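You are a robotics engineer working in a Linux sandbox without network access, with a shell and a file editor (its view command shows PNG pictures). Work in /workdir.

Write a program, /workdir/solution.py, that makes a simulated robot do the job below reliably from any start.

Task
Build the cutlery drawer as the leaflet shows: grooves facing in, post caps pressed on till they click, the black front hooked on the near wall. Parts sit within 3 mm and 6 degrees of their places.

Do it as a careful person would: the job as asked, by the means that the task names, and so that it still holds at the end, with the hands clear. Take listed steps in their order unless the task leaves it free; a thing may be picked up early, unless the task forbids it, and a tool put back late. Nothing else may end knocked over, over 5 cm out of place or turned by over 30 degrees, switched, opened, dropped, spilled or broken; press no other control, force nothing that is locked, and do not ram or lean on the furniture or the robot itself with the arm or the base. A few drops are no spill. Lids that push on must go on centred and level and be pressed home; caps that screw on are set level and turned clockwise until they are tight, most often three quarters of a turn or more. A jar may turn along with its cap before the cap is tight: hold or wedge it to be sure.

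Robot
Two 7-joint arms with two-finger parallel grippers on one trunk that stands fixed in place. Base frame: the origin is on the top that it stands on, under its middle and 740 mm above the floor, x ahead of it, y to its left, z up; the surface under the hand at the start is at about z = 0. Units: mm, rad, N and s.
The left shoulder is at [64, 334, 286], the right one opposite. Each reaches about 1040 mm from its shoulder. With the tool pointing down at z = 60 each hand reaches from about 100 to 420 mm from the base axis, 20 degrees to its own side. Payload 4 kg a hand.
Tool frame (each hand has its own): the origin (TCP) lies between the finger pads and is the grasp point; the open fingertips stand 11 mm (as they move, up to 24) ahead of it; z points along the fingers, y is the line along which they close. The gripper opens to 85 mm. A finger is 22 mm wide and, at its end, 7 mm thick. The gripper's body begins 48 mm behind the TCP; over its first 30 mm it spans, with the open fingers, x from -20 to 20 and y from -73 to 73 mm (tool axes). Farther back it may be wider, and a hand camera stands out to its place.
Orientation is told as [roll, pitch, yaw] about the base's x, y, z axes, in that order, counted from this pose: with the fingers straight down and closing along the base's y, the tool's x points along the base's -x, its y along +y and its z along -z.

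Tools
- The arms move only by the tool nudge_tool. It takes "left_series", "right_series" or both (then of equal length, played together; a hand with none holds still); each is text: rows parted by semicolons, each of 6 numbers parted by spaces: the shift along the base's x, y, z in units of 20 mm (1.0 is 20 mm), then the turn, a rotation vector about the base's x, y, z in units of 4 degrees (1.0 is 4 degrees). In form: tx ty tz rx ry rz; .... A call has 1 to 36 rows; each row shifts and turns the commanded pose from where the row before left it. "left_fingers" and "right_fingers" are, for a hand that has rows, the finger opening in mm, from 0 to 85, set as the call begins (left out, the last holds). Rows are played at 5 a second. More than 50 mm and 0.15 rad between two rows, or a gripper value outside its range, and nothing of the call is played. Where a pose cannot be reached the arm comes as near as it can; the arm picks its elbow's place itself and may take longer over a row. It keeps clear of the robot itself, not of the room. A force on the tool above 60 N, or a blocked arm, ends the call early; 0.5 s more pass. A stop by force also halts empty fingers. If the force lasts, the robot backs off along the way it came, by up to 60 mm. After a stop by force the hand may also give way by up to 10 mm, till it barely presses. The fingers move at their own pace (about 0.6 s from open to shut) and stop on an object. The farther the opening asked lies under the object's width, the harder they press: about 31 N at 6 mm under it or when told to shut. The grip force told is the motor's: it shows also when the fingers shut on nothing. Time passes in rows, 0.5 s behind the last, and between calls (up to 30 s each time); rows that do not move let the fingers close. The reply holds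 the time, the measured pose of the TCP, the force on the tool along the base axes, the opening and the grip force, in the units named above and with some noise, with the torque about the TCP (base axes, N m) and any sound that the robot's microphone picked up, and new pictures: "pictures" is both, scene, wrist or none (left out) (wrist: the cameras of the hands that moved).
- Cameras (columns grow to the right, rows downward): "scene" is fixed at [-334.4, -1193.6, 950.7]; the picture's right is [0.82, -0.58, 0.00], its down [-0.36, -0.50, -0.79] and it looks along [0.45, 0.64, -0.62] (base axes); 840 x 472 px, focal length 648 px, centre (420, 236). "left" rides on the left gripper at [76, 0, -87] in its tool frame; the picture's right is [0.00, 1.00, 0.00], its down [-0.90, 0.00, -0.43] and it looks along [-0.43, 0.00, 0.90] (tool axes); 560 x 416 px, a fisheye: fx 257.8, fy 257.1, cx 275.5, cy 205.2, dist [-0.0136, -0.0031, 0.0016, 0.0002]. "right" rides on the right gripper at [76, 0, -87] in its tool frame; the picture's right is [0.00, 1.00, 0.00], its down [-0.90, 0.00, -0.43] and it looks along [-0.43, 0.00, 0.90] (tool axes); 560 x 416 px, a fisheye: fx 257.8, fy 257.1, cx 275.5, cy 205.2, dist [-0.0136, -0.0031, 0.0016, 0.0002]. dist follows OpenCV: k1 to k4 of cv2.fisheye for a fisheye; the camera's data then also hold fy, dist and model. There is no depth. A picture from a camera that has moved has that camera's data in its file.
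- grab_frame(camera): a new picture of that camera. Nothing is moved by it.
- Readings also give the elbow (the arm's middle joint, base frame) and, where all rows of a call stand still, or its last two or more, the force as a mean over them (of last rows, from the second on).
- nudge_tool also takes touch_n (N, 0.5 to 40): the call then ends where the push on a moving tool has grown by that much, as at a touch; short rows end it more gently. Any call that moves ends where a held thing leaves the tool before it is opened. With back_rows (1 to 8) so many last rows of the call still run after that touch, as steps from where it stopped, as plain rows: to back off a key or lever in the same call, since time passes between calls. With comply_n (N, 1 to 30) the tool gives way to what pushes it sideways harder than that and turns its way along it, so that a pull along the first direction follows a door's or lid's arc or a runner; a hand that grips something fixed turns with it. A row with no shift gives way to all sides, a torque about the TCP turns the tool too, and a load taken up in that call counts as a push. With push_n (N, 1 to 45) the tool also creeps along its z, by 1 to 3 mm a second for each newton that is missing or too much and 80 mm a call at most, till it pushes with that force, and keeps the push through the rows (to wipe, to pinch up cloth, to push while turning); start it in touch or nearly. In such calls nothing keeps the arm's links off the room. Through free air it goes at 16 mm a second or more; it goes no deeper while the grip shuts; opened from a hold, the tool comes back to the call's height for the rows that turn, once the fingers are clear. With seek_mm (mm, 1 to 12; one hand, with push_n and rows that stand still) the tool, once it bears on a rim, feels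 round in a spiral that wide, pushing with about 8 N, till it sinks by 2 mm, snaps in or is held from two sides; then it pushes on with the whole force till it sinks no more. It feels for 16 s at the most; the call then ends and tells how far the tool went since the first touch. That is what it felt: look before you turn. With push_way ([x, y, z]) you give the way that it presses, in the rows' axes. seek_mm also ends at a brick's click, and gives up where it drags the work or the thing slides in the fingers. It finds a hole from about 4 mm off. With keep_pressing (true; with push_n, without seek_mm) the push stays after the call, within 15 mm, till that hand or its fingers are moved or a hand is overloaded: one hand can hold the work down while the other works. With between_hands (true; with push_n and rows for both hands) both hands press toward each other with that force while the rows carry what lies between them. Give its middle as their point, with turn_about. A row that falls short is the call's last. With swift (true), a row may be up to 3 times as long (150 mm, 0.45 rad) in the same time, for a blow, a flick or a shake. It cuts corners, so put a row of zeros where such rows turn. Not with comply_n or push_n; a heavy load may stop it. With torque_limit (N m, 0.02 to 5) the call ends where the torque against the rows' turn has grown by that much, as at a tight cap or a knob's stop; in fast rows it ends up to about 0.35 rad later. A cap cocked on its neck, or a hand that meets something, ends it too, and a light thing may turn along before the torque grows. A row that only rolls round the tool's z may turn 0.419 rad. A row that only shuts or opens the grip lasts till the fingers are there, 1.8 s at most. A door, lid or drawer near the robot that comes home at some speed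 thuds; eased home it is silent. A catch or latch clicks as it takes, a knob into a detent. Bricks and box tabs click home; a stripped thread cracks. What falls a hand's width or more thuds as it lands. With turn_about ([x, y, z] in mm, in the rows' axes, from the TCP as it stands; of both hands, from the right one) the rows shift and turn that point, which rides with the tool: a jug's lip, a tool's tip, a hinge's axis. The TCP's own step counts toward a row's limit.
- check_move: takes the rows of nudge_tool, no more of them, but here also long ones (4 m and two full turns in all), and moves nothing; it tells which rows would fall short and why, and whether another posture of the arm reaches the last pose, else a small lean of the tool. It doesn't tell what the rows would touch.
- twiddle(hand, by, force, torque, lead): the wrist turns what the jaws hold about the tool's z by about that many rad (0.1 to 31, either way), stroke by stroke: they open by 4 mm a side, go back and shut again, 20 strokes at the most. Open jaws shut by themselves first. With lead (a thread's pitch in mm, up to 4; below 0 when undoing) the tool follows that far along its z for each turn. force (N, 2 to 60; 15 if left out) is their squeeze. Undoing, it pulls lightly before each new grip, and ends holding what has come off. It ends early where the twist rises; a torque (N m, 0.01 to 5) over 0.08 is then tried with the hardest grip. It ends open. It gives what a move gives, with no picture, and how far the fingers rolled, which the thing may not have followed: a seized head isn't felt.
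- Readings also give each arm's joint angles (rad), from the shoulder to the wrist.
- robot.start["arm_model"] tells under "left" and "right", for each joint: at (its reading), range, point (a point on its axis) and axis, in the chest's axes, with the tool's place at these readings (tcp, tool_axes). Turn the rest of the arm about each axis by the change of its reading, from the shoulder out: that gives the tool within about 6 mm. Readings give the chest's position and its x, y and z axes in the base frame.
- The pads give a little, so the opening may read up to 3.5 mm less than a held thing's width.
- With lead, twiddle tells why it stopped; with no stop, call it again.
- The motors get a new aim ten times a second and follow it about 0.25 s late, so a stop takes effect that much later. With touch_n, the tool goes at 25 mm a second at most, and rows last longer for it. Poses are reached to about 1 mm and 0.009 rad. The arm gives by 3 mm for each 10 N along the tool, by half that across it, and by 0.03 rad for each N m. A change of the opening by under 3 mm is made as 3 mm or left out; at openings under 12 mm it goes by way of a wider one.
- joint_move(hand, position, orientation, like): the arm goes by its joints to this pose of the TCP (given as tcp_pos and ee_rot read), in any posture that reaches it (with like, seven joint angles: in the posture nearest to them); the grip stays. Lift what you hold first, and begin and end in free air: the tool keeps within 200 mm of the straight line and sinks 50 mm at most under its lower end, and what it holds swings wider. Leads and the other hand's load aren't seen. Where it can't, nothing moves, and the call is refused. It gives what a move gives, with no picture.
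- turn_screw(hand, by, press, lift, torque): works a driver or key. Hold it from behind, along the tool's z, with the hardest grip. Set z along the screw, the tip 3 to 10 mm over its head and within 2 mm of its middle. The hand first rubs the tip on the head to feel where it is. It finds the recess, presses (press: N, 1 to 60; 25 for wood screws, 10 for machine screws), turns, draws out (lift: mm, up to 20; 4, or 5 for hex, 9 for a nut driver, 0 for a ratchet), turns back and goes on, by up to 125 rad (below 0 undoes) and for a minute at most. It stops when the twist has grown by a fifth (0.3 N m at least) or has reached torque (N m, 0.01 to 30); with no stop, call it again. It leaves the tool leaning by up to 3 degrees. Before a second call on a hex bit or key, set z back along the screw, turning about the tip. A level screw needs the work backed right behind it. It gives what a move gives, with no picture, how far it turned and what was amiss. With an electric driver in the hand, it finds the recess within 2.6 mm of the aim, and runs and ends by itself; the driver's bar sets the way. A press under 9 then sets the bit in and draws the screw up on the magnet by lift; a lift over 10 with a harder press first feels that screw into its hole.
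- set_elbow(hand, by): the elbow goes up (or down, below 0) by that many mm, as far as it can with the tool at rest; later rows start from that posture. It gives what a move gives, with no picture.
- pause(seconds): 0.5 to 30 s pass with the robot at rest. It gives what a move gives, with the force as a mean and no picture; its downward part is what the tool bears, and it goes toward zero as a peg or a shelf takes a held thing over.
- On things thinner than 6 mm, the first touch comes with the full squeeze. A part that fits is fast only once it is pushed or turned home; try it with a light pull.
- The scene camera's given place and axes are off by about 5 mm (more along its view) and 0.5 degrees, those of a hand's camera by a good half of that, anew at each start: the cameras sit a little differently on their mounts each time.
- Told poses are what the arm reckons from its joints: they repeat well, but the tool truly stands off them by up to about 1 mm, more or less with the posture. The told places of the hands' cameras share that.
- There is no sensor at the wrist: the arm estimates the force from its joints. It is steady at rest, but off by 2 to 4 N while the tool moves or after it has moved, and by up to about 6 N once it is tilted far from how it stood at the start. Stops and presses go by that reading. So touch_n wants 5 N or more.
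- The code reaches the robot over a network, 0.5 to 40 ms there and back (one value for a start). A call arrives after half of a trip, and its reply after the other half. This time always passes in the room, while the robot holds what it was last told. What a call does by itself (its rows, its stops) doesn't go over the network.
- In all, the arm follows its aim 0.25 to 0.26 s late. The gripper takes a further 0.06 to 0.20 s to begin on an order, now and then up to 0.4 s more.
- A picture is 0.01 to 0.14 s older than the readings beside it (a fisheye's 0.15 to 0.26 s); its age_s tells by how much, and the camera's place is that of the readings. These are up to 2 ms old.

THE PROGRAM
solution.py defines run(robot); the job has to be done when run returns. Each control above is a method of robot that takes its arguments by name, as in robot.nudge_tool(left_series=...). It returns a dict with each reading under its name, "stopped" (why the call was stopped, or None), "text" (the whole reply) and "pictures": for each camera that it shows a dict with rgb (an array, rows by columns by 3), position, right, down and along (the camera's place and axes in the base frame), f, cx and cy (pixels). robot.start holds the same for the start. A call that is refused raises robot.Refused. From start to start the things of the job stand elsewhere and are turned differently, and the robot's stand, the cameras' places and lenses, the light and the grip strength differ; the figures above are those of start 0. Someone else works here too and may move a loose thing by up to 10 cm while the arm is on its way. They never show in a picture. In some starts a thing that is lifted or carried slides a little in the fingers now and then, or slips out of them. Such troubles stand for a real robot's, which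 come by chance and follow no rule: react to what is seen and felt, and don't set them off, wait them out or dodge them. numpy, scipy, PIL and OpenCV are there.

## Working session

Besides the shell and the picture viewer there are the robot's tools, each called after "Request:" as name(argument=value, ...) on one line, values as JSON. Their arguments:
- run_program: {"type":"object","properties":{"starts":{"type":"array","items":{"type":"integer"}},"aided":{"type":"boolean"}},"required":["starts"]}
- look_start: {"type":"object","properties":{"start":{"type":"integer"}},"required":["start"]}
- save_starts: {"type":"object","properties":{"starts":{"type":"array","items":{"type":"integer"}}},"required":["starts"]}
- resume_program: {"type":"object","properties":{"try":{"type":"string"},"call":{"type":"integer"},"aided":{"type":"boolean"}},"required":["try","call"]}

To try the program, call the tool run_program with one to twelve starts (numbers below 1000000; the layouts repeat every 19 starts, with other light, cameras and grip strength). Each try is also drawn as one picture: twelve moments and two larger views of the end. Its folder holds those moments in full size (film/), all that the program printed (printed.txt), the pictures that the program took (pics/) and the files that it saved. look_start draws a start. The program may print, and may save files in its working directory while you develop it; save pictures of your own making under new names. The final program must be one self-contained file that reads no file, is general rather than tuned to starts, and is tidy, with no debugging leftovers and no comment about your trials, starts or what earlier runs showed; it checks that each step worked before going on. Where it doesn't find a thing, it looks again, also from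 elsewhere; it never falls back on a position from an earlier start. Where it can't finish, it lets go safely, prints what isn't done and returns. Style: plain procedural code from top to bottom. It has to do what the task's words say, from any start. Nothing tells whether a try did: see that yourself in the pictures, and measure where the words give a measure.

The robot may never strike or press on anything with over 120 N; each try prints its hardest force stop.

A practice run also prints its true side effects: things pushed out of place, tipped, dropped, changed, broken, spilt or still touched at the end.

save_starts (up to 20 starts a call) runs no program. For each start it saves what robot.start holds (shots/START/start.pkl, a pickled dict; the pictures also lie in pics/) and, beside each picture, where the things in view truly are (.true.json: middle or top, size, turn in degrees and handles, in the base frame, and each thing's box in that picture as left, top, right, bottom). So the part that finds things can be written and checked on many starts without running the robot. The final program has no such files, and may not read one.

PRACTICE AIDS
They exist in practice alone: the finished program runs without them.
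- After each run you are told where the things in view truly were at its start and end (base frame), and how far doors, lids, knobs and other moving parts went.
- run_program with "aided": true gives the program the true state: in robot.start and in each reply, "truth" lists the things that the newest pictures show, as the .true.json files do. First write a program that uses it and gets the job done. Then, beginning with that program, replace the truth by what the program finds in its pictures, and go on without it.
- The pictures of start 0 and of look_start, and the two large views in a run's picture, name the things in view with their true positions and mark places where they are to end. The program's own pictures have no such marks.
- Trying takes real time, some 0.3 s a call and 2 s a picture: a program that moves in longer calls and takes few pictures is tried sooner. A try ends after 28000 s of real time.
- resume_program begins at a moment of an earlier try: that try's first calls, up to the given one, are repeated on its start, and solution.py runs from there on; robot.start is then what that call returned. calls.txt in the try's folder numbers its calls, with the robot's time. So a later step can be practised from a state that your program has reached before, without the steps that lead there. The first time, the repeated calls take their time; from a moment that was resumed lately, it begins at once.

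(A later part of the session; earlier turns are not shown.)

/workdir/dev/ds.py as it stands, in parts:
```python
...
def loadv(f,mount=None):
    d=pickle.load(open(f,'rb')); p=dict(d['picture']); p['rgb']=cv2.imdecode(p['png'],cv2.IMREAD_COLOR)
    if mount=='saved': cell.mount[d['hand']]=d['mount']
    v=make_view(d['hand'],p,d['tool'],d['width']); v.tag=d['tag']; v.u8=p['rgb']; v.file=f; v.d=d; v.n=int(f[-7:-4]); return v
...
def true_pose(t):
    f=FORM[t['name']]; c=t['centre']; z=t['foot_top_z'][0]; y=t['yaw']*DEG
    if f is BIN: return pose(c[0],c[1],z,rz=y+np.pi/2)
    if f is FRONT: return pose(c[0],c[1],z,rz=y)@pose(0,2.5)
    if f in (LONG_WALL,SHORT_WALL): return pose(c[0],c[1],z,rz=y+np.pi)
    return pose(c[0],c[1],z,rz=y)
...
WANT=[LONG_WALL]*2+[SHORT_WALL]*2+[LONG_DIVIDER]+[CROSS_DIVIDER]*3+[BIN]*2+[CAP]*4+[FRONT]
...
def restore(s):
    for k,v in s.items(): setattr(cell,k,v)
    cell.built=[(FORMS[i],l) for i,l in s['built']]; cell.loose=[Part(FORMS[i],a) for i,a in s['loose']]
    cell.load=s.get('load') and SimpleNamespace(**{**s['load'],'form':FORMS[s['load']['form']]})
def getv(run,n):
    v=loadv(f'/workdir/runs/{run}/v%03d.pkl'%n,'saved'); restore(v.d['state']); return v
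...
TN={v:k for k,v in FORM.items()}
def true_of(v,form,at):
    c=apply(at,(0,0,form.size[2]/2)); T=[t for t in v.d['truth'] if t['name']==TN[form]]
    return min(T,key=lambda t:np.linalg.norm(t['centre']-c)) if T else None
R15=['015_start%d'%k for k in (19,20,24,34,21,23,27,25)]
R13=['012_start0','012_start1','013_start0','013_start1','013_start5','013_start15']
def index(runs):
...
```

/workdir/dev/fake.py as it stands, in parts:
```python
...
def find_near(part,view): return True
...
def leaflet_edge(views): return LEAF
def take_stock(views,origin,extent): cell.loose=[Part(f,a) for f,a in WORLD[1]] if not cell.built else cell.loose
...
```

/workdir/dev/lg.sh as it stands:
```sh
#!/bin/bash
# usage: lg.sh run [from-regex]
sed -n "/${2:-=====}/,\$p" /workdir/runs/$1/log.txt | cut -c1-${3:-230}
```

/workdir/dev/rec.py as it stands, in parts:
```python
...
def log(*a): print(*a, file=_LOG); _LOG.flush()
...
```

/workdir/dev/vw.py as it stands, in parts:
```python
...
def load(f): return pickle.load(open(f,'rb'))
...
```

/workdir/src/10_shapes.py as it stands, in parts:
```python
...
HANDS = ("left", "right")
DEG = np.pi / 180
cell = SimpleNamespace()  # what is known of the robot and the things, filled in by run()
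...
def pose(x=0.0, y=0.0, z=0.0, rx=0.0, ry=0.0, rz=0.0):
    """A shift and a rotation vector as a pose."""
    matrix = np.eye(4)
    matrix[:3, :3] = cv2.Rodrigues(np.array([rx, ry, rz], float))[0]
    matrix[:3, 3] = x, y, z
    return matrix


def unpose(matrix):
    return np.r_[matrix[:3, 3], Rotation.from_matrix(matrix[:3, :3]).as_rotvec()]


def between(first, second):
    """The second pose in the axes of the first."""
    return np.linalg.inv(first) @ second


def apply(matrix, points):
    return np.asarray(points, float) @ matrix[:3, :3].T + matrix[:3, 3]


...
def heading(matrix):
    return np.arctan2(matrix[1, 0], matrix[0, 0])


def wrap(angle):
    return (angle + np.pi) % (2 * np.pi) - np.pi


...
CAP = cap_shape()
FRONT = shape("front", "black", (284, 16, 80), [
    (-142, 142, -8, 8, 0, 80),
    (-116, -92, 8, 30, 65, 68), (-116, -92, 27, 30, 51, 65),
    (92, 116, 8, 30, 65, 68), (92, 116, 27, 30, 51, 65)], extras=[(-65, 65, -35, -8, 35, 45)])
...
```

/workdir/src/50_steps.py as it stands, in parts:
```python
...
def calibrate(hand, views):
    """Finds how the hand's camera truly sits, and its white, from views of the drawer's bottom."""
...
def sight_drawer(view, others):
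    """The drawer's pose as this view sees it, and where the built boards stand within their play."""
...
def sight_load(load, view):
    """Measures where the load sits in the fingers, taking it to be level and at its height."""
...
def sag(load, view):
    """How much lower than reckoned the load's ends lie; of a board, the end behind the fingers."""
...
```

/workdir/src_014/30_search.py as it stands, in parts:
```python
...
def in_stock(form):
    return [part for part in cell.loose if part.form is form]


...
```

View /workdir/pics/a1.png

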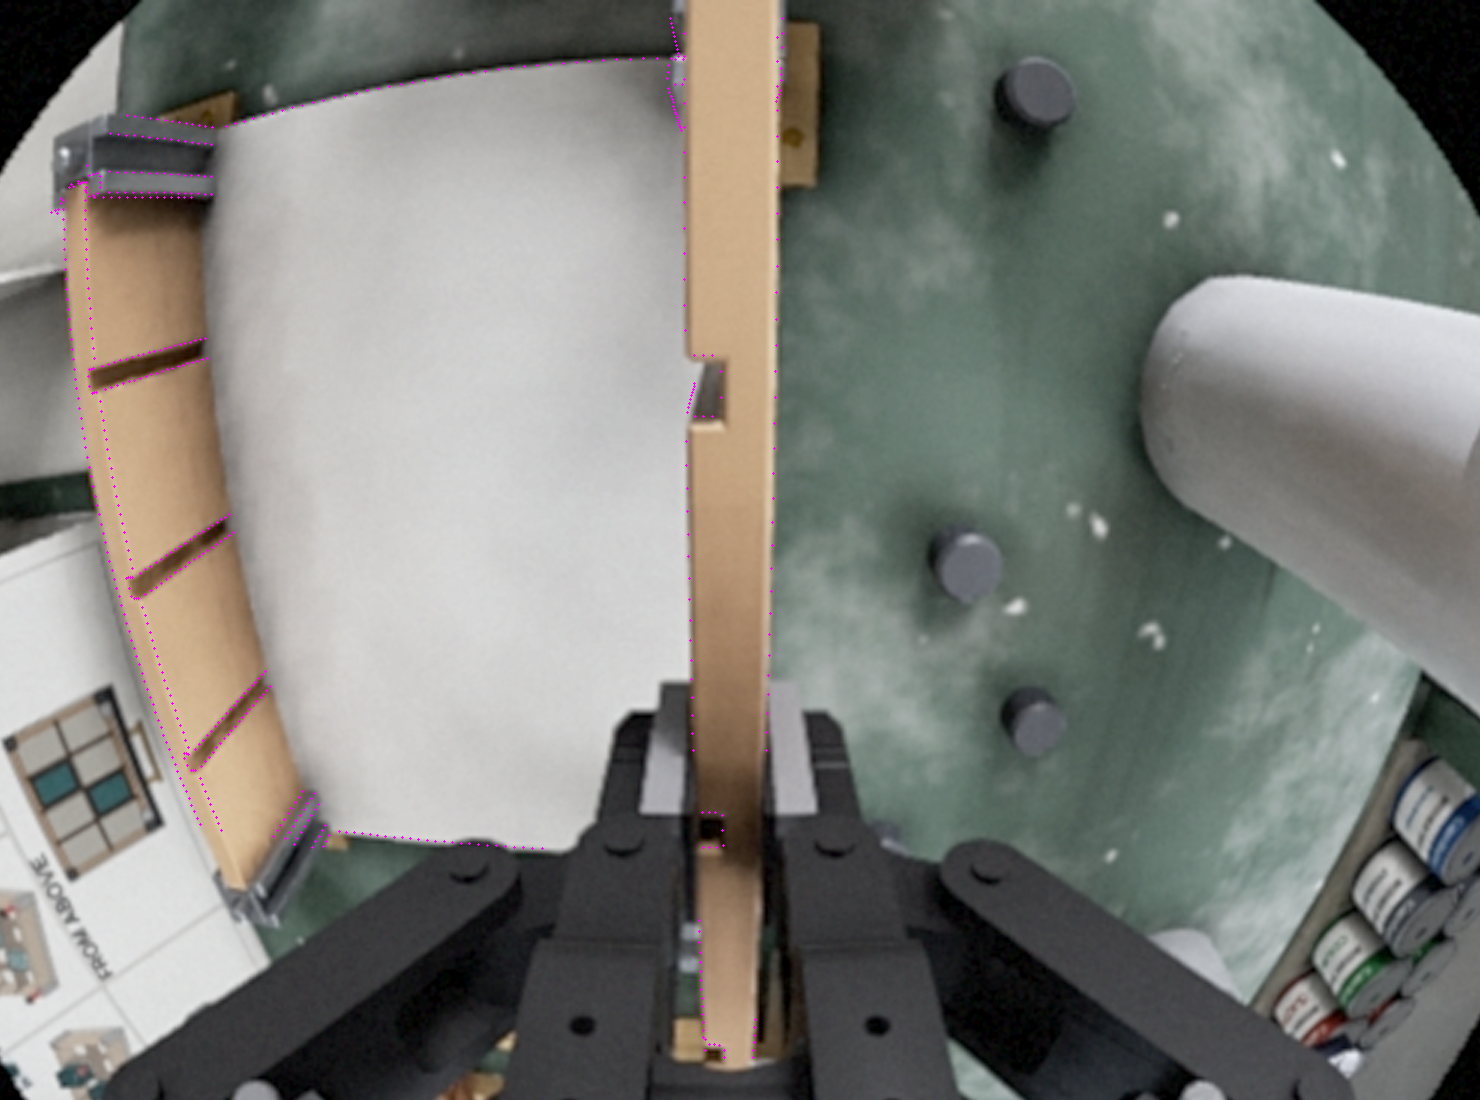

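```bash
cd /workdir && cat > /tmp/g4.py <<'EOF'
import re,numpy as np,sys
def arr(s): return np.array([float(x) for x in re.findall(r'-?\d+\.?\d*',s)])
for run in ['015_start%d'%k for k in (19,20,24,34,21,23,27,25)]+['013_start0','013_start1','013_start15','013_start5']:
    L=open(f'/workdir/runs/{run}/log.txt').read().split('\n'); nm=''; out=[]
    for i,l in enumerate(L):
        if l.startswith('====='): nm=''.join(w[0] for w in l.split()[2:-3])
        if l.startswith('# entered'):
            j=max(k for k in range(i) if ' 30 to ' in L[k])
            g=lambda s,key:arr(s.split(key)[1].split(']')[0])
            dF=g(L[j],' F [')-g(L[j-1],' F ['); de=g(L[j],'err [')
            m=re.search(r'tilt (\d+) foot \[(.*)\]',L[j+1])
            ft=arr(m.group(2)) if m else [0,0]
            sw=arr(l.split('swing')[1])
            flag=np.abs(dF[:2]).max()>2.4 or np.abs(sw).max()>2 or (m and int(m.group(1))>1)
            out.append((flag,dF,'%s %s dF %s err %s sw %s tilt %s h %d'%(run,nm,np.round(dF,1),de,sw,m and m.group(1),ft[1]-ft[0])))
    for f,_,s in out:
        if f: print(s)
    print('   rms dF',np.round(np.sqrt(np.mean([d**2 for f,d,s in out if not f],0)),2),len(out))
EOF
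python /tmp/g4.py
```

```text
015_start19 lw dF [ 0.2 -6.5  2.5] err [-0.4 -0.9  1.1] sw [-2.4] tilt 3 h 71
015_start19 sw dF [-0.6  0.4 -0.7] err [-0.5  0.1 -1.1] sw [-4.5] tilt 0 h 61
015_start19 cd dF [-0.7  0.   0. ] err [ 0.2  0.  -0.5] sw [2.2] tilt 0 h 42
   rms dF [1.15 0.9  0.47] 13
015_start20 cd dF [ 0.4 -0.9 -0.4] err [-0.6 -0.3 -0.8] sw [-6.] tilt 0 h 43
   rms dF [0.54 0.67 0.36] 8
015_start24 lw dF [-2.9  4.3  0.9] err [-0.4  0.2 -0.3] sw [3.4] tilt 4 h 77
015_start24 lw dF [-2.9  0.9  5.2] err [-1.3  0.6  0.6] sw [2.8] tilt 3 h 75
   rms dF [1.6 0.4 0.2] 3
   rms dF [1.2  0.94 0.97] 12
015_start21 sw dF [ 1.6  3.2 -2.8] err [ 0.2 -0.1 -0.7] sw [0.4] tilt 1 h 60
015_start21 cd dF [ 2.5  1.6 -2.3] err [-0.1  0.2  0.1] sw [-2.9] tilt 0 h 43
015_start21 cd dF [-1.  -1.2  0.5] err [ 0.6 -0.1 -0.1] sw [-2.7] tilt 0 h 43
015_start21 cd dF [-1.3  1.2  0. ] err [-0.1  0.3 -0.4] sw [-2.9] tilt 0 h 43
015_start21 b dF [-2.6 -0.6 -0.8] err [-0.3  0.6 -1.2] sw [ 0.5 -1.8] tilt 0 h 56
   rms dF [1.19 1.   1.18] 13
015_start23 sw dF [-0.1  2.9 -1.1] err [ 0.4 -0.5 -0.4] sw [-0.] tilt 0 h 60
015_start23 b dF [ 0.5 -0.4  0.8] err [-0.8 -0.2 -1.2] sw [-5.7 -2. ] tilt 0 h 56
015_start23 b dF [ 0.1 -1.  -0.8] err [-0.4  0.5 -1. ] sw [-1. -3.] tilt 0 h 56
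   rms dF [1.2  1.13 0.77] 13
015_start27 cd dF [ 0.3 -1.4  1.6] err [-0.5 -0.1 -0. ] sw [2.7] tilt 0 h 42
015_start27 b dF [-3.9  2.  13. ] err [ 0.6 -0.4  3.7] sw [ 1.8 -2.7] tilt 4 h 62
015_start27 f dF [-0.1 -0.1  0.5] err [ 0.4  0.  -1.1] sw [  1.4 -10. ] tilt 1 h 82
   rms dF [0.98 1.14 1.24] 14
015_start25 cd dF [-0.2 -1.2  0.3] err [ 0.1 -0.8 -0.2] sw [-2.8] tilt 0 h 42
015_start25 cd dF [-0.4  0.1 -0.1] err [-0.9 -0.5 -0.1] sw [-2.2] tilt 0 h 43
   rms dF [0.75 0.88 1.03] 12
013_start0 lw dF [-4.3 -1.9 -4.2] err [ 0.4 -0.6 -0.4] sw [0.] tilt 0 h 60
013_start0 b dF [-1.1  0.  -0.5] err [-0.   0.3 -1.7] sw [-7.9 -2.8] tilt 0 h 56
013_start0 b dF [1.7 0.2 2.1] err [ 0.4 -0.  -0.7] sw [-8.5 -2.8] tilt 0 h 56
013_start0 b dF [-1.1  0.2  0.2] err [ 0.1  0.  -0.9] sw [-8.5 -3.1] tilt 0 h 56
013_start0 b dF [-1.1 -1.1  0.6] err [-0.1  0.4 -1.2] sw [-8.5 -2.9] tilt 0 h 56
013_start0 b dF [-1.2 -0.1 -1.5] err [ 0.4  0.5 -1.8] sw [-7.1 -2.6] tilt 0 h 56
013_start0 b dF [-1.1  1.9 -0.9] err [-0.4  0.1 -0.5] sw [-1.7 -2.2] tilt 0 h 56
013_start0 b dF [ 0.4 -1.1  0. ] err [-0.2 -0.5 -0.7] sw [8.8 1.2] tilt 0 h 56
013_start0 b dF [ 1.2  1.1 -1.2] err [ 0.3  0.6 -0.3] sw [-2.3 -2.5] tilt 0 h 57
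   rms dF [0.72 0.92 1.17] 22
   rms dF [1.17 0.45 1.08] 2
013_start15 b dF [-0.1 -0.9  0. ] err [-0.4 -0.4 -1.3] sw [-2.1 -0.6] tilt 0 h 57
013_start15 b dF [1.5 0.4 0.4] err [-0.8 -0.8 -1.1] sw [-1.9 -2.6] tilt 0 h 56
013_start15 b dF [0.  0.3 0.5] err [-0.3 -0.3 -1.2] sw [7.1 0.3] tilt 0 h 56
013_start15 b dF [ 0.3 -0.3  0.6] err [ 0.  -0.8 -0.5] sw [-2.5 -2.9] tilt 0 h 56
013_start15 b dF [ 0.7 -1.2  1. ] err [ 0.2 -0.1 -1.1] sw [-2.3 -3.1] tilt 0 h 56
   rms dF [0.79 1.16 0.77] 14
013_start5 cd dF [0.3 1.2 0.7] err [-0.2  0.2 -0.2] sw [34.5] tilt 0 h 42
013_start5 cd dF [-0.7  2.7 -0.5] err [ 0.2 -0.6  0.1] sw [-0.] tilt 0 h 43
   rms dF [1.03 1.1  1.27] 9
```

```bash
cd /workdir && cat > /tmp/g5.py <<'EOF'
import re,numpy as np,sys,glob
def arr(s): return np.array([float(x) for x in re.findall(r'-?\d+\.?\d*',s)])
for run in sys.argv[1:]:
    L=open(f'/workdir/runs/{run}/log.txt').read().split('\n'); nm=''; out=[]; first=False; n=0
    for i,l in enumerate(L):
        if l.startswith('====='): nm=l.split()[1]+''.join(w[0] for w in l.split()[2:-3])
        if l.startswith('# pre '): first=True
        if first and 'true-est' in l and ('enter' in l or 'press_on' in l):
            first=False; n+=1
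            e=arr(l.split('true-est')[1].split(']')[0]); t=int(re.search(r'tilt (\d+)',l).group(1))
            if abs(e[2])>1.5 or abs(e[0])>2.5 or t>1: out.append('%s#%d v%s %s t%d'%(nm,n,l.split()[1],e,t))
        if l.startswith('# TROUBLE') and ('left the tool' in l or 'not in the fingers' in l): out.append('%s#%d OUT(%s)'%(nm,n+1,'left' if 'left the tool' in l else 'miss'))
    print(run,n,'carries:',' | '.join(out))
EOF
python /tmp/g5.py 012_start0 012_start1 013_start0 013_start1 013_start15 013_start5 015_start{19,20,24,34,21,23,27,25}; dev/lg.sh 015_start34 "===== 2 short" 200 | head -22
```

```text
012_start0 9 carries: 
012_start1 7 carries: 5cd#6 v36 [3.  0.3 3.9] t0 | 6cd#7 v41 [ 1.7  0.6 -4. ] t3
013_start0 27 carries: 8b#14 OUT(miss) | 11pc#18 v91 [-3.4  1.4 -0.4] t0
013_start1 2 carries: 2sw#3 OUT(miss)
013_start15 15 carries: 9b#13 v65 [-0.1  0.2 -1.9] t0 | 10pc#14 v70 [-1.5 -0.6  2.4] t0
013_start5 9 carries: 8b#10 OUT(miss)
015_start19 15 carries: 12pc#14 v67 [-3.2 -0.5 -0.7] t0
015_start20 8 carries: 
015_start24 3 carries: 1lw#4 OUT(left)
015_start34 16 carries: 2sw#3 v24 [ -1.2  -0.6 -15.3] t0 | 8b#10 OUT(miss) | 10pc#12 v65 [-2.9 -0.9 -0. ] t0 | 14f#16 v77 [ 2.6 -2.4  1. ] t0
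015_start21 19 carries: 8b#9 v48 [ 2.7 -0.1 -1.7] t0 | 9b#11 v57 [ 3.2 -0.3 -1.8] t0 | 9b#12 v61 [ 1.4 -0.4 -1.7] t0 | 9b#13 v65 [ 1.9 -0.1 -2.2] t0
015_start23 17 carries: 6cd#7 v41 [-0.5  0.  -1.9] t2 | 12pc#14 v69 [ 2.7 -1.7 -0.1] t0
015_start27 18 carries: 14f#16 v73 [ 2.8 -3.5  0.4] t0
015_start25 16 carries: 10pc#12 v97 [-0.5 -0.1 -0.2] t179 | 10pc#13 v99 [ 0.3 -0.6  0.5] t179 | 10pc#14 OUT(left) | 10pc#14 v104 [-0.2  0.4  0.4] t179 | 10pc#15 v106 [-0.2 -0.1  0.7] t179 | 10pc#16 v108 [ 0.  -0.6  0. ] t178
===== 2 short wall 176.8 cpu 17
  180.5 l 11 to [278.5 192.6 268.1] err [-0.2 -1.3 -0.6] [-0.3 -0.  -0.4] F [-0.3, -0.6, 0.4] M [-0.05, -0.11, -0.07] w 84.8 E 8  
  183.0 l 10 to [240. 600. 330.] err [-1.4 -0.4  0.6] [-0.1  0.1 -0.3] F [-0.4, -0.6, 0.8] M [0.04, -0.2, -0.18] w 84.8 E 14  
  185.2 r 8 to [ 245.1 -482.9  156.1] err [0.3 0.6 0.1] [-0.2  0.5 -0. ] F [1.0, 1.0, 0.1] M [-0.1, 0.09, 0.13] w 44.8 E 25  
  view 23 approach 
# near 0.67 0.95
# pre short wall right [ 260.01 -480.48    4.43    0.      0.      0.  ] [ -3.88   0.   -61.17  -0.    -0.09  -0.  ] 10.0
  187.0 r 2 to [ 256.1 -480.5  125.6] err [-0.2 -0.2 -0.2] [ 0.1 -0.  -0.1] F [1.3, 0.4, 0.8] M [-0.06, 0.19, 0.08] w 28.2 E 40  
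  187.9 r 2 to [ 256.1 -480.5   93.6] err [ 0.5 -0.2 -0.5] [ 0.1 -0.  -0.2] F [1.4, 1.1, -1.0] M [-0.24, 0.12, 0.11] w 28.2 E 49  
  189.7 r 6 to [ 256.1 -480.5   65.6] err [-0.   0.4  0.1] [ 0.1 -0.1 -0.1] F [1.0, 0.4, -2.2] M [-0.03, 0.05, 0.15] w 28.2 E 49 {'touch_n': 7} 
  191.0 r 3 to [ 256.1 -480.5   65.6] err [0.2 0.3 0.3] [ 0.2 -0.1 -0.1] F [0.8, 0.9, -1.6] M [-0.04, -0.04, 0.14] w 9.9 E 49  
  192.7 r 6 to [ 256.1 -480.5  165.6] err [-0.3 -0.1  0.3] [ 0.2 -0.1 -0.2] F [2.0, 0.6, -2.9] M [-0.08, 0.25, 0.12] w 9.9 E 22  
  196.1 r 14 to [ 302.3 -309.   169.7] err [0.8 0.5 0.6] [0.3 0.  0.1] F [1.4, -0.3, -2.9] M [0.02, 0.11, 0.06] w 9.9 E 3  
  199.2 r 13 to [ 344.9 -150.7  156.2] err [ 1.7 -0.   0.9] [ 0.   0.3 -0. ] F [1.6, -0.6, -2.3] M [-0.05, 0.14, 0.13] w 9.9 E 21  
  view 24 enter true-est [ -1.2  -0.6 -15.3] tilt 0 foot [80.0, 141.0]
# held [ 0.   -0.42  0.  ] [0.   0.   0.29] 77 0.56
# shift -0.57
# sag [14.2]
  201.1 r 2 to [ 344.3 -166.2  166.2] err [ 0.   0.4 -0.6] [-0.2 -0.2  0.1] F [1.6, -0.3, -2.3] M [-0.06, 0.2, 0.08] w 9.9 E 19  
  view 25 enter true-est [ -1.7  -0.6 -15.1] tilt 0 foot [89.0, 149.0]
# held [ 0.   -0.49  0.  ] [0.   0.   0.16] 77 0.58
# shift -0.81
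```

```bash
cd /workdir && cat > dev/ev.py <<'EOF'
# offline evaluation of the vision steps on recorded aided runs: ev.py what [runs]
exec(open('/workdir/dev/ds.py').read())
import collections, multiprocessing as mp
def trace(*a): pass
PATCH=os.environ.get('PATCH')
if PATCH: exec(open(PATCH).read())
def recal(run):
    s=pickle.load(open(f'/workdir/runs/{run}/s00.pkl','rb')); restore(s)
    cell.mount={h:np.eye(4) for h in HANDS}; cell.loose=[]; cell.built=[]
    V=[loadv(f'/workdir/runs/{run}/v%03d.pkl'%n) for _,n,tag,*r in index([run])[:20] if tag=='look_over']
    V=[v for v in V if not v.d['state']['loose']]; D={}
    for h in HANDS[::-1]:
        calibrate(h,[v for v in V if v.hand==h]); D[h]=cell.drawer
    return V,dict(cell.mount),D
def short(f): return ''.join(w[0] for w in f.name.split())
def one(run):
    out=[]; V,M,D=recal(run); white=dict(cell.white)
    def get(n):
        v=getv(run,n); v.camera=v.told@M[v.hand]; cell.mount=M; cell.drawer=D[v.hand]; return v
    if 'stock' in WHAT:
        cell.leaflets=leaflet_edge(V); take_stock(V, cell.drawer @ pose(-100, -40), (620, 1300))
        T={}
        for v in V:
            for t in v.d['truth'] or []: T[t['name'],tuple(t['centre'])]=t
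        for p in cell.loose:
            c=apply(p.at,(0,0,p.form.size[2]/2)); C=[t for t in T.values() if t['name']==TN[p.form]]
            if not C: continue
            t=min(C,key=lambda t:np.linalg.norm(t['centre']-c)); e=unpose(between(true_pose(t),p.at))
            yaw=wrap(e[5]) if p.form is FRONT or p.form.cuts else wrap(2*e[5])/2*(p.form is not CAP)
            out.append(('stock '+short(p.form),run,0,[*e[:3],yaw/DEG,p.score]))
        out.append(('stock count',run,0,[15-len(cell.loose)]))
    last=None
    for _,n,tag,lf,nb,tr,z in index([run]):
        first=last!=n-1; last=n if tag in('enter','press_on') else None
        if not tr: continue
        if tag=='approach' and 'near' in WHAT:
            v=get(n); form=WANT[nb]
            if FORMSEL and short(form) not in FORMSEL or not in_stock(form): continue
            p=min(in_stock(form),key=lambda p:np.linalg.norm(p.at[:2,3]-v.tool[:2,3])); t=true_of(v,form,p.at)
            if not t or t['tilt']>3 or np.linalg.norm(np.array(t['centre'][:2])-p.at[:2,3])>100: continue
            Q=[]; _m=measure
            def m2(part,views): Q.append(_m(part,views)); return Q[-1]
            globals()['measure']=m2; ok=find_near(p,v); globals()['measure']=_m
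            t=true_of(v,form,p.at); tp=true_pose(t); e=unpose(between(tp,p.at))
            yaw=wrap(e[5]) if form is FRONT or form.cuts else wrap(2*e[5])/2*(form is not CAP)
            d=(p.at[:3,3]-tp[:3,3])@pose(rz=heading(v.tool))[:3,:3]
            out.append(('near '+short(form),run,n,[*d,yaw/DEG,Q[-1] if Q else 0,99*(not ok)]))
        if tag in('enter','press_on') and first and 'hand' in WHAT:
            v=get(n); l=cell.load
            if FORMSEL and short(l.form) not in FORMSEL: continue
            t=true_of(v,l.form,v.tool@l.held); Dt=[t for t in v.d['truth'] if t['name']=='drawer bottom']
            if not Dt or not t or t['tilt']>20: continue
            sight_load(l,v); s=sag(l,v) if l.form is not CAP else [0]
            tp=true_pose(t); ep=(v.tool@l.held)[:3,3]-tp[:3,3]
            dr=sight_drawer(v,[(l.form,v.tool@l.held)])[0][1]
            ed=apply(dr,l.seat[:3,3])-apply(pose(*Dt[0]['centre'][:2]),l.seat[:3,3])
            Rm=pose(rz=heading(v.tool))[:3,:3]
            if abs(ep[2])<3 and t['tilt']<2: out.append(('hand '+short(l.form),run,n,[*(ep@Rm)[:2],*((ed-ep)@Rm)[:2],s[0],s[-1]]))
    return out
WHAT=sys.argv[1].split(','); FORMSEL=os.environ.get('F','').split()
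if __name__=='__main__':
    runs=sys.argv[2:] or R15+[r for r in R13 if index([r])[0][5]]
    with mp.Pool(2) as P: rows=sum(P.map(one,runs,1),[])
    B=collections.defaultdict(list)
    for r in rows: B[r[0]].append(r)
    np.set_printoptions(precision=2)
    for k in sorted(B):
        E=np.array([r[3] for r in B[k]]); med=np.median(E,0); mad=1.48*np.median(np.abs(E-med),0)
        print('%-10s n=%d med'%(k,len(E)),med,'mad',mad,'min',E.min(0),'max',E.max(0))
        for r,e in zip(B[k],E):
            if (np.abs(e-med)>np.maximum(float(os.environ.get('TH',2.2)),3*mad)).any(): print('      ',r[1],r[2],e)
EOF
export OMP_NUM_THREADS=1; time python dev/ev.py stock,near,hand
```

```text
hand b     n=31 med [-0.11 -0.11  0.96 -0.22  0.19  2.04] mad [0.72 0.45 0.74 0.41 0.93 1.39] min [-2.72 -1.28 -0.82 -0.96 -1.91 -2.97] max [1.48 1.93 2.48 0.74 1.93 4.44]
       015_start27 53 [-1.45 -0.05  2.48  0.17 -0.25 -2.97]
       015_start27 56 [-1.23 -0.65  2.21  0.74 -0.13 -2.85]
       015_start25 89 [-2.72  1.93  0.58  0.14 -1.01  1.57]
hand cd    n=34 med [-0.66 -0.38  1.08 -0.12 -0.23 -0.23] mad [0.98 0.71 0.45 0.47 0.68 0.68] min [-1.88 -1.47 -0.2  -0.98 -2.63 -2.63] max [0.71 1.27 2.02 0.81 0.67 0.67]
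       015_start19 43 [-1.36 -0.21  1.59  0.64 -2.63 -2.63]
hand f     n=14 med [ 1.38 -0.55 -0.54  0.53  6.35  1.74] mad [0.38 0.49 0.53 0.25 2.93 0.84] min [-1.04 -1.83 -4.47 -0.74  1.56 -0.89] max [4.5  1.73 0.28 2.12 8.42 2.8 ]
       015_start23 75 [ 4.5  -0.79 -4.47  2.12  1.84  0.51]
       015_start23 77 [ 1.29 -1.83 -1.14  0.75  1.56 -0.89]
       015_start27 77 [-1.04  0.45  0.28  0.79  5.1   1.46]
       015_start27 81 [ 0.07  1.73 -0.53 -0.31  3.85  1.32]
hand ld    n=12 med [ 0.23 -0.24 -0.34 -0.23 -0.84 -0.84] mad [0.67 0.5  0.4  0.41 0.39 0.39] min [-1.4  -0.85 -1.05 -0.61 -1.31 -1.31] max [ 0.92  0.98  0.3   0.13 -0.18 -0.18]
hand lw    n=30 med [ 0.36 -0.33 -0.31  0.19 -0.36 -0.36] mad [0.71 0.53 0.6  0.58 0.41 0.41] min [-1.43 -1.14 -2.82 -1.16 -1.09 -1.09] max [ 2.11  1.07  0.9   2.55 25.51 25.51]
       015_start19 20 [ 2.11 -0.32 -2.82  1.68 -0.94 -0.94]
       015_start24 23 [-0.48 -0.69  0.55  2.55  0.19  0.19]
       015_start23 20 [ 0.05 -0.4  -0.19 -0.48 25.51 25.51]
       013_start0 16 [ 0.7  -1.14 -0.88  0.45 25.11 25.11]
hand pc    n=20 med [-0.04 -0.33  0.98 -0.33  0.    0.  ] mad [0.72 1.32 1.61 0.99 0.   0.  ] min [-2.35 -2.13 -0.9  -1.96  0.    0.  ] max [2.26 2.17 4.67 1.97 0.   0.  ]
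       015_start19 67 [ 2.26  2.17 -0.6  -1.3   0.    0.  ]
       015_start27 70 [-2.35  1.25  1.31 -0.9   0.    0.  ]
       013_start15 70 [-2.27 -1.25  2.64  0.    0.    0.  ]
hand sw    n=24 med [-0.2  -0.25  0.32 -0.05  0.    0.  ] mad [0.88 0.61 0.59 0.46 0.3  0.3 ] min [-1.3  -1.94 -1.65 -1.24 -1.15 -1.15] max [0.94 1.21 1.44 1.26 0.39 0.39]
near b     n=85 med [ 0.71  0.28  0.11  0.11  0.44 99.  ] mad [0.67 0.52 0.5  0.35 0.43 0.  ] min [-4.24 -1.3  -1.62 -1.25  0.    0.  ] max [ 2.54  3.7   2.19  1.43  0.97 99.  ]
       015_start19 50 [ 0.83 -0.39  1.05 -0.5   0.88  0.  ]
       015_start19 55 [ 0.25  0.26  0.92 -0.47  0.89  0.  ]
       015_start34 51 [ 0.75 -0.29  0.81 -0.24  0.87  0.  ]
       015_start34 54 [-0.28  0.24  0.41  0.19  0.85  0.  ]
       015_start34 59 [-1.04 -0.29 -0.03 -0.93  0.74  0.  ]
       015_start21 47 [ 2.27 -1.27  2.19  0.56  0.87  0.  ]
       015_start21 51 [ 2.51 -0.4   0.37 -0.87  0.72  0.  ]
       015_start21 56 [ 2.23 -0.64  1.85 -0.37  0.87  0.  ]
       015_start21 60 [ 2.5  -0.38  1.26  0.08  0.86  0.  ]
       015_start21 64 [ 2.54 -0.47  1.89 -0.22  0.87  0.  ]
       015_start21 68 [ 2.24 -0.59  1.85 -0.12  0.87  0.  ]
       015_start23 52 [-0.51  1.1  -0.3  -0.34  0.93  0.  ]
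       015_start23 57 [-0.38  0.29 -1.09 -0.36  0.91  0.  ]
       015_start27 47 [-0.53  0.77 -1.17  0.37  0.86  0.  ]
       015_start27 52 [-0.89  1.57 -1.47  0.15  0.9   0.  ]
       015_start27 55 [-1.24  0.99 -1.62 -0.68  0.91  0.  ]
       015_start25 50 [-3.88  1.87 -1.14 -0.09  0.   99.  ]
       015_start25 53 [-0.63  3.35 -0.08  0.38  0.   99.  ]
       015_start25 56 [-1.95  2.19 -0.19  0.24  0.   99.  ]
       015_start25 59 [-1.22  3.7  -0.67  0.05  0.   99.  ]
       015_start25 62 [-0.44  3.02  0.2   0.14  0.   99.  ]
       015_start25 71 [-2.46  0.27 -0.28 -0.47  0.   99.  ]
       015_start25 74 [-4.24  1.15 -0.08  1.43  0.   99.  ]
       015_start25 77 [-0.82  3.28 -0.08  0.26  0.   99.  ]
       015_start25 80 [-1.25  0.28 -0.16 -0.24  0.81  0.  ]
       015_start25 85 [-1.86  1.08  0.77 -1.25  0.   99.  ]
       015_start25 88 [-2.12  1.63 -0.23 -1.22  0.64  0.  ]
       013_start0 47 [ 1.97  0.63  1.11 -0.01  0.87  0.  ]
       013_start0 51 [-0.03  0.93 -0.43 -0.93  0.76  0.  ]
       013_start0 55 [ 1.56  0.64  1.07 -0.04  0.87  0.  ]
       013_start0 59 [ 0.15  0.55  0.1  -0.32  0.68  0.  ]
       013_start0 63 [ 1.35  0.54 -0.24 -0.25  0.87  0.  ]
       013_start0 67 [1.16 0.6  0.72 0.19 0.85 0.  ]
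       013_start0 70 [ 0.41  0.58 -0.61 -0.38  0.88  0.  ]
       013_start0 75 [1.7  0.57 0.8  0.31 0.86 0.  ]
       013_start0 79 [1.33 0.67 0.5  0.76 0.77 0.  ]
       013_start5 50 [-2.3  -1.07 -0.81 -0.13  0.82  0.  ]
       013_start15 47 [-1.21 -0.73 -0.36 -0.21  0.97  0.  ]
       013_start15 52 [ 0.52 -0.88  1.37 -0.41  0.87  0.  ]
       013_start15 56 [ 0.61 -0.42  1.4  -0.57  0.87  0.  ]
       013_start15 60 [-0.18 -0.23  1.25  0.29  0.87  0.  ]
       013_start15 64 [ 0.43 -0.35  1.3  -0.41  0.87  0.  ]
near cd    n=32 med [-0.5  -0.24 -0.08 -0.16  0.89  0.  ] mad [0.73 0.56 0.15 0.14 0.03 0.  ] min [-1.9  -1.73 -0.24 -0.63  0.59  0.  ] max [0.96 1.51 0.44 0.08 0.92 0.  ]
near f     n=15 med [-0.12  0.42 -0.6   0.1   0.81  0.  ] mad [1.42 0.65 0.91 0.39 0.12 0.  ] min [-3.07 -2.06 -4.28 -0.27  0.    0.  ] max [  1.78   2.21   0.5  179.86   0.92  99.  ]
       015_start19 99 [-2.44 -1.56 -2.36  0.1   0.   99.  ]
       015_start34 76 [-3.07  2.21 -4.27 -0.27  0.68  0.  ]
       015_start23 74 [  0.08  -1.33   0.01 179.81   0.92   0.  ]
       015_start23 76 [ 0.64 -2.06  0.5   0.03  0.9   0.  ]
       013_start0 99 [-1.66  0.29 -4.23 -0.12  0.62  0.  ]
       013_start0 103 [  0.76   0.42  -0.49 179.86   0.87   0.  ]
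       013_start0 115 [-2.78  0.07 -4.28 -0.18  0.62  0.  ]
       013_start0 119 [  0.66   0.86  -0.57 179.64   0.89   0.  ]
       013_start0 123 [ -0.12   0.52  -0.6  179.4    0.81   0.  ]
near ld    n=10 med [-0.33 -0.25 -0.14 -0.11  0.91  0.  ] mad [0.52 0.6  0.28 0.11 0.01 0.  ] min [-1.13 -0.89 -0.4  -0.28  0.63  0.  ] max [0.52 0.66 0.32 0.   0.92 0.  ]
near lw    n=27 med [ 0.14 -0.01  0.22 -0.11  0.96  0.  ] mad [0.63 0.57 0.31 0.09 0.   0.  ] min [-1.19 -0.85 -0.42 -0.39  0.92  0.  ] max [2.28 2.46 0.86 0.05 0.96 0.  ]
       015_start19 19 [ 1.85  2.46  0.35 -0.03  0.96  0.  ]
near pc    n=43 med [ 0.99 -0.13  0.03  0.    0.62  0.  ] mad [0.86 0.83 0.04 0.   0.08 0.  ] min [-0.63 -2.04 -0.03 -0.    0.51  0.  ] max [ 3.45  1.35  0.14 -0.    0.95  0.  ]
near sw    n=22 med [ 0.17 -0.31  0.25 -0.03  0.96  0.  ] mad [0.5  0.46 0.24 0.14 0.   0.  ] min [-1.28 -1.55 -0.1  -0.3   0.93  0.  ] max [0.8  1.18 0.77 0.22 0.96 0.  ]
stock b    n=28 med [-0.62  0.13  0.02 -0.05  0.48] mad [2.27 1.67 0.56 0.84 0.11] min [-3.73 -3.23 -1.13 -1.67  0.29] max [2.91 3.24 1.82 3.26 0.62]
       015_start34 0 [-1.39 -0.03 -0.1   2.56  0.33]
       015_start23 0 [-2.72 -1.95  0.07  3.26  0.48]
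stock cd   n=42 med [ 0.28 -0.07 -0.39 -0.09  0.58] mad [0.92 0.55 1.37 0.13 0.08] min [-1.39 -1.99 -2.51 -0.47  0.31] max [1.86 0.85 2.63 0.26 0.67]
stock count n=14 med [0.] mad [0.] min [0] max [1]
stock f    n=13 med [-0.31  0.27 -0.95  0.03  0.5 ] mad [0.64 0.46 0.89 0.04 0.03] min [-1.57 -0.98 -2.77 -0.12  0.46] max [0.13 1.49 0.54 0.08 0.61]
stock ld   n=14 med [ 0.02  0.14 -0.92 -0.11  0.56] mad [1.13 0.47 1.11 0.04 0.03] min [-1.33 -0.6  -3.48 -0.2   0.52] max [1.47 1.42 0.7  0.   0.62]
stock lw   n=28 med [-0.04 -0.16 -0.01 -0.03  0.65] mad [1.11 0.66 0.94 0.08 0.06] min [-1.52 -1.75 -2.04 -0.18  0.6 ] max [1.62 0.78 1.18 0.06 0.77]
stock pc   n=56 med [-0.17  0.38  0.    0.    0.62] mad [1.15 0.95 0.07 0.   0.07] min [-1.92 -2.33 -0.76 -0.    0.52] max [ 2.45  3.98  0.53 -0.    0.71]
       015_start24 0 [ 1.49  3.96 -0.02  0.    0.63]
       015_start24 0 [-1.34  3.29 -0.02 -0.    0.6 ]
       015_start34 0 [-0.12  3.98 -0.01 -0.    0.6 ]
stock sw   n=28 med [ 0.06 -0.7   0.   -0.12  0.59] mad [0.76 1.12 1.37 0.15 0.06] min [-2.15 -4.17 -3.73 -1.14  0.5 ] max [1.01 0.24 1.76 1.04 0.64]
       015_start24 0 [-2.15 -4.13 -3.73 -0.54  0.56]
       013_start15 0 [-1.98 -4.17 -1.4  -0.19  0.5 ]
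real	2m13.396s
user	4m10.619s
sys	0m5.365s
```

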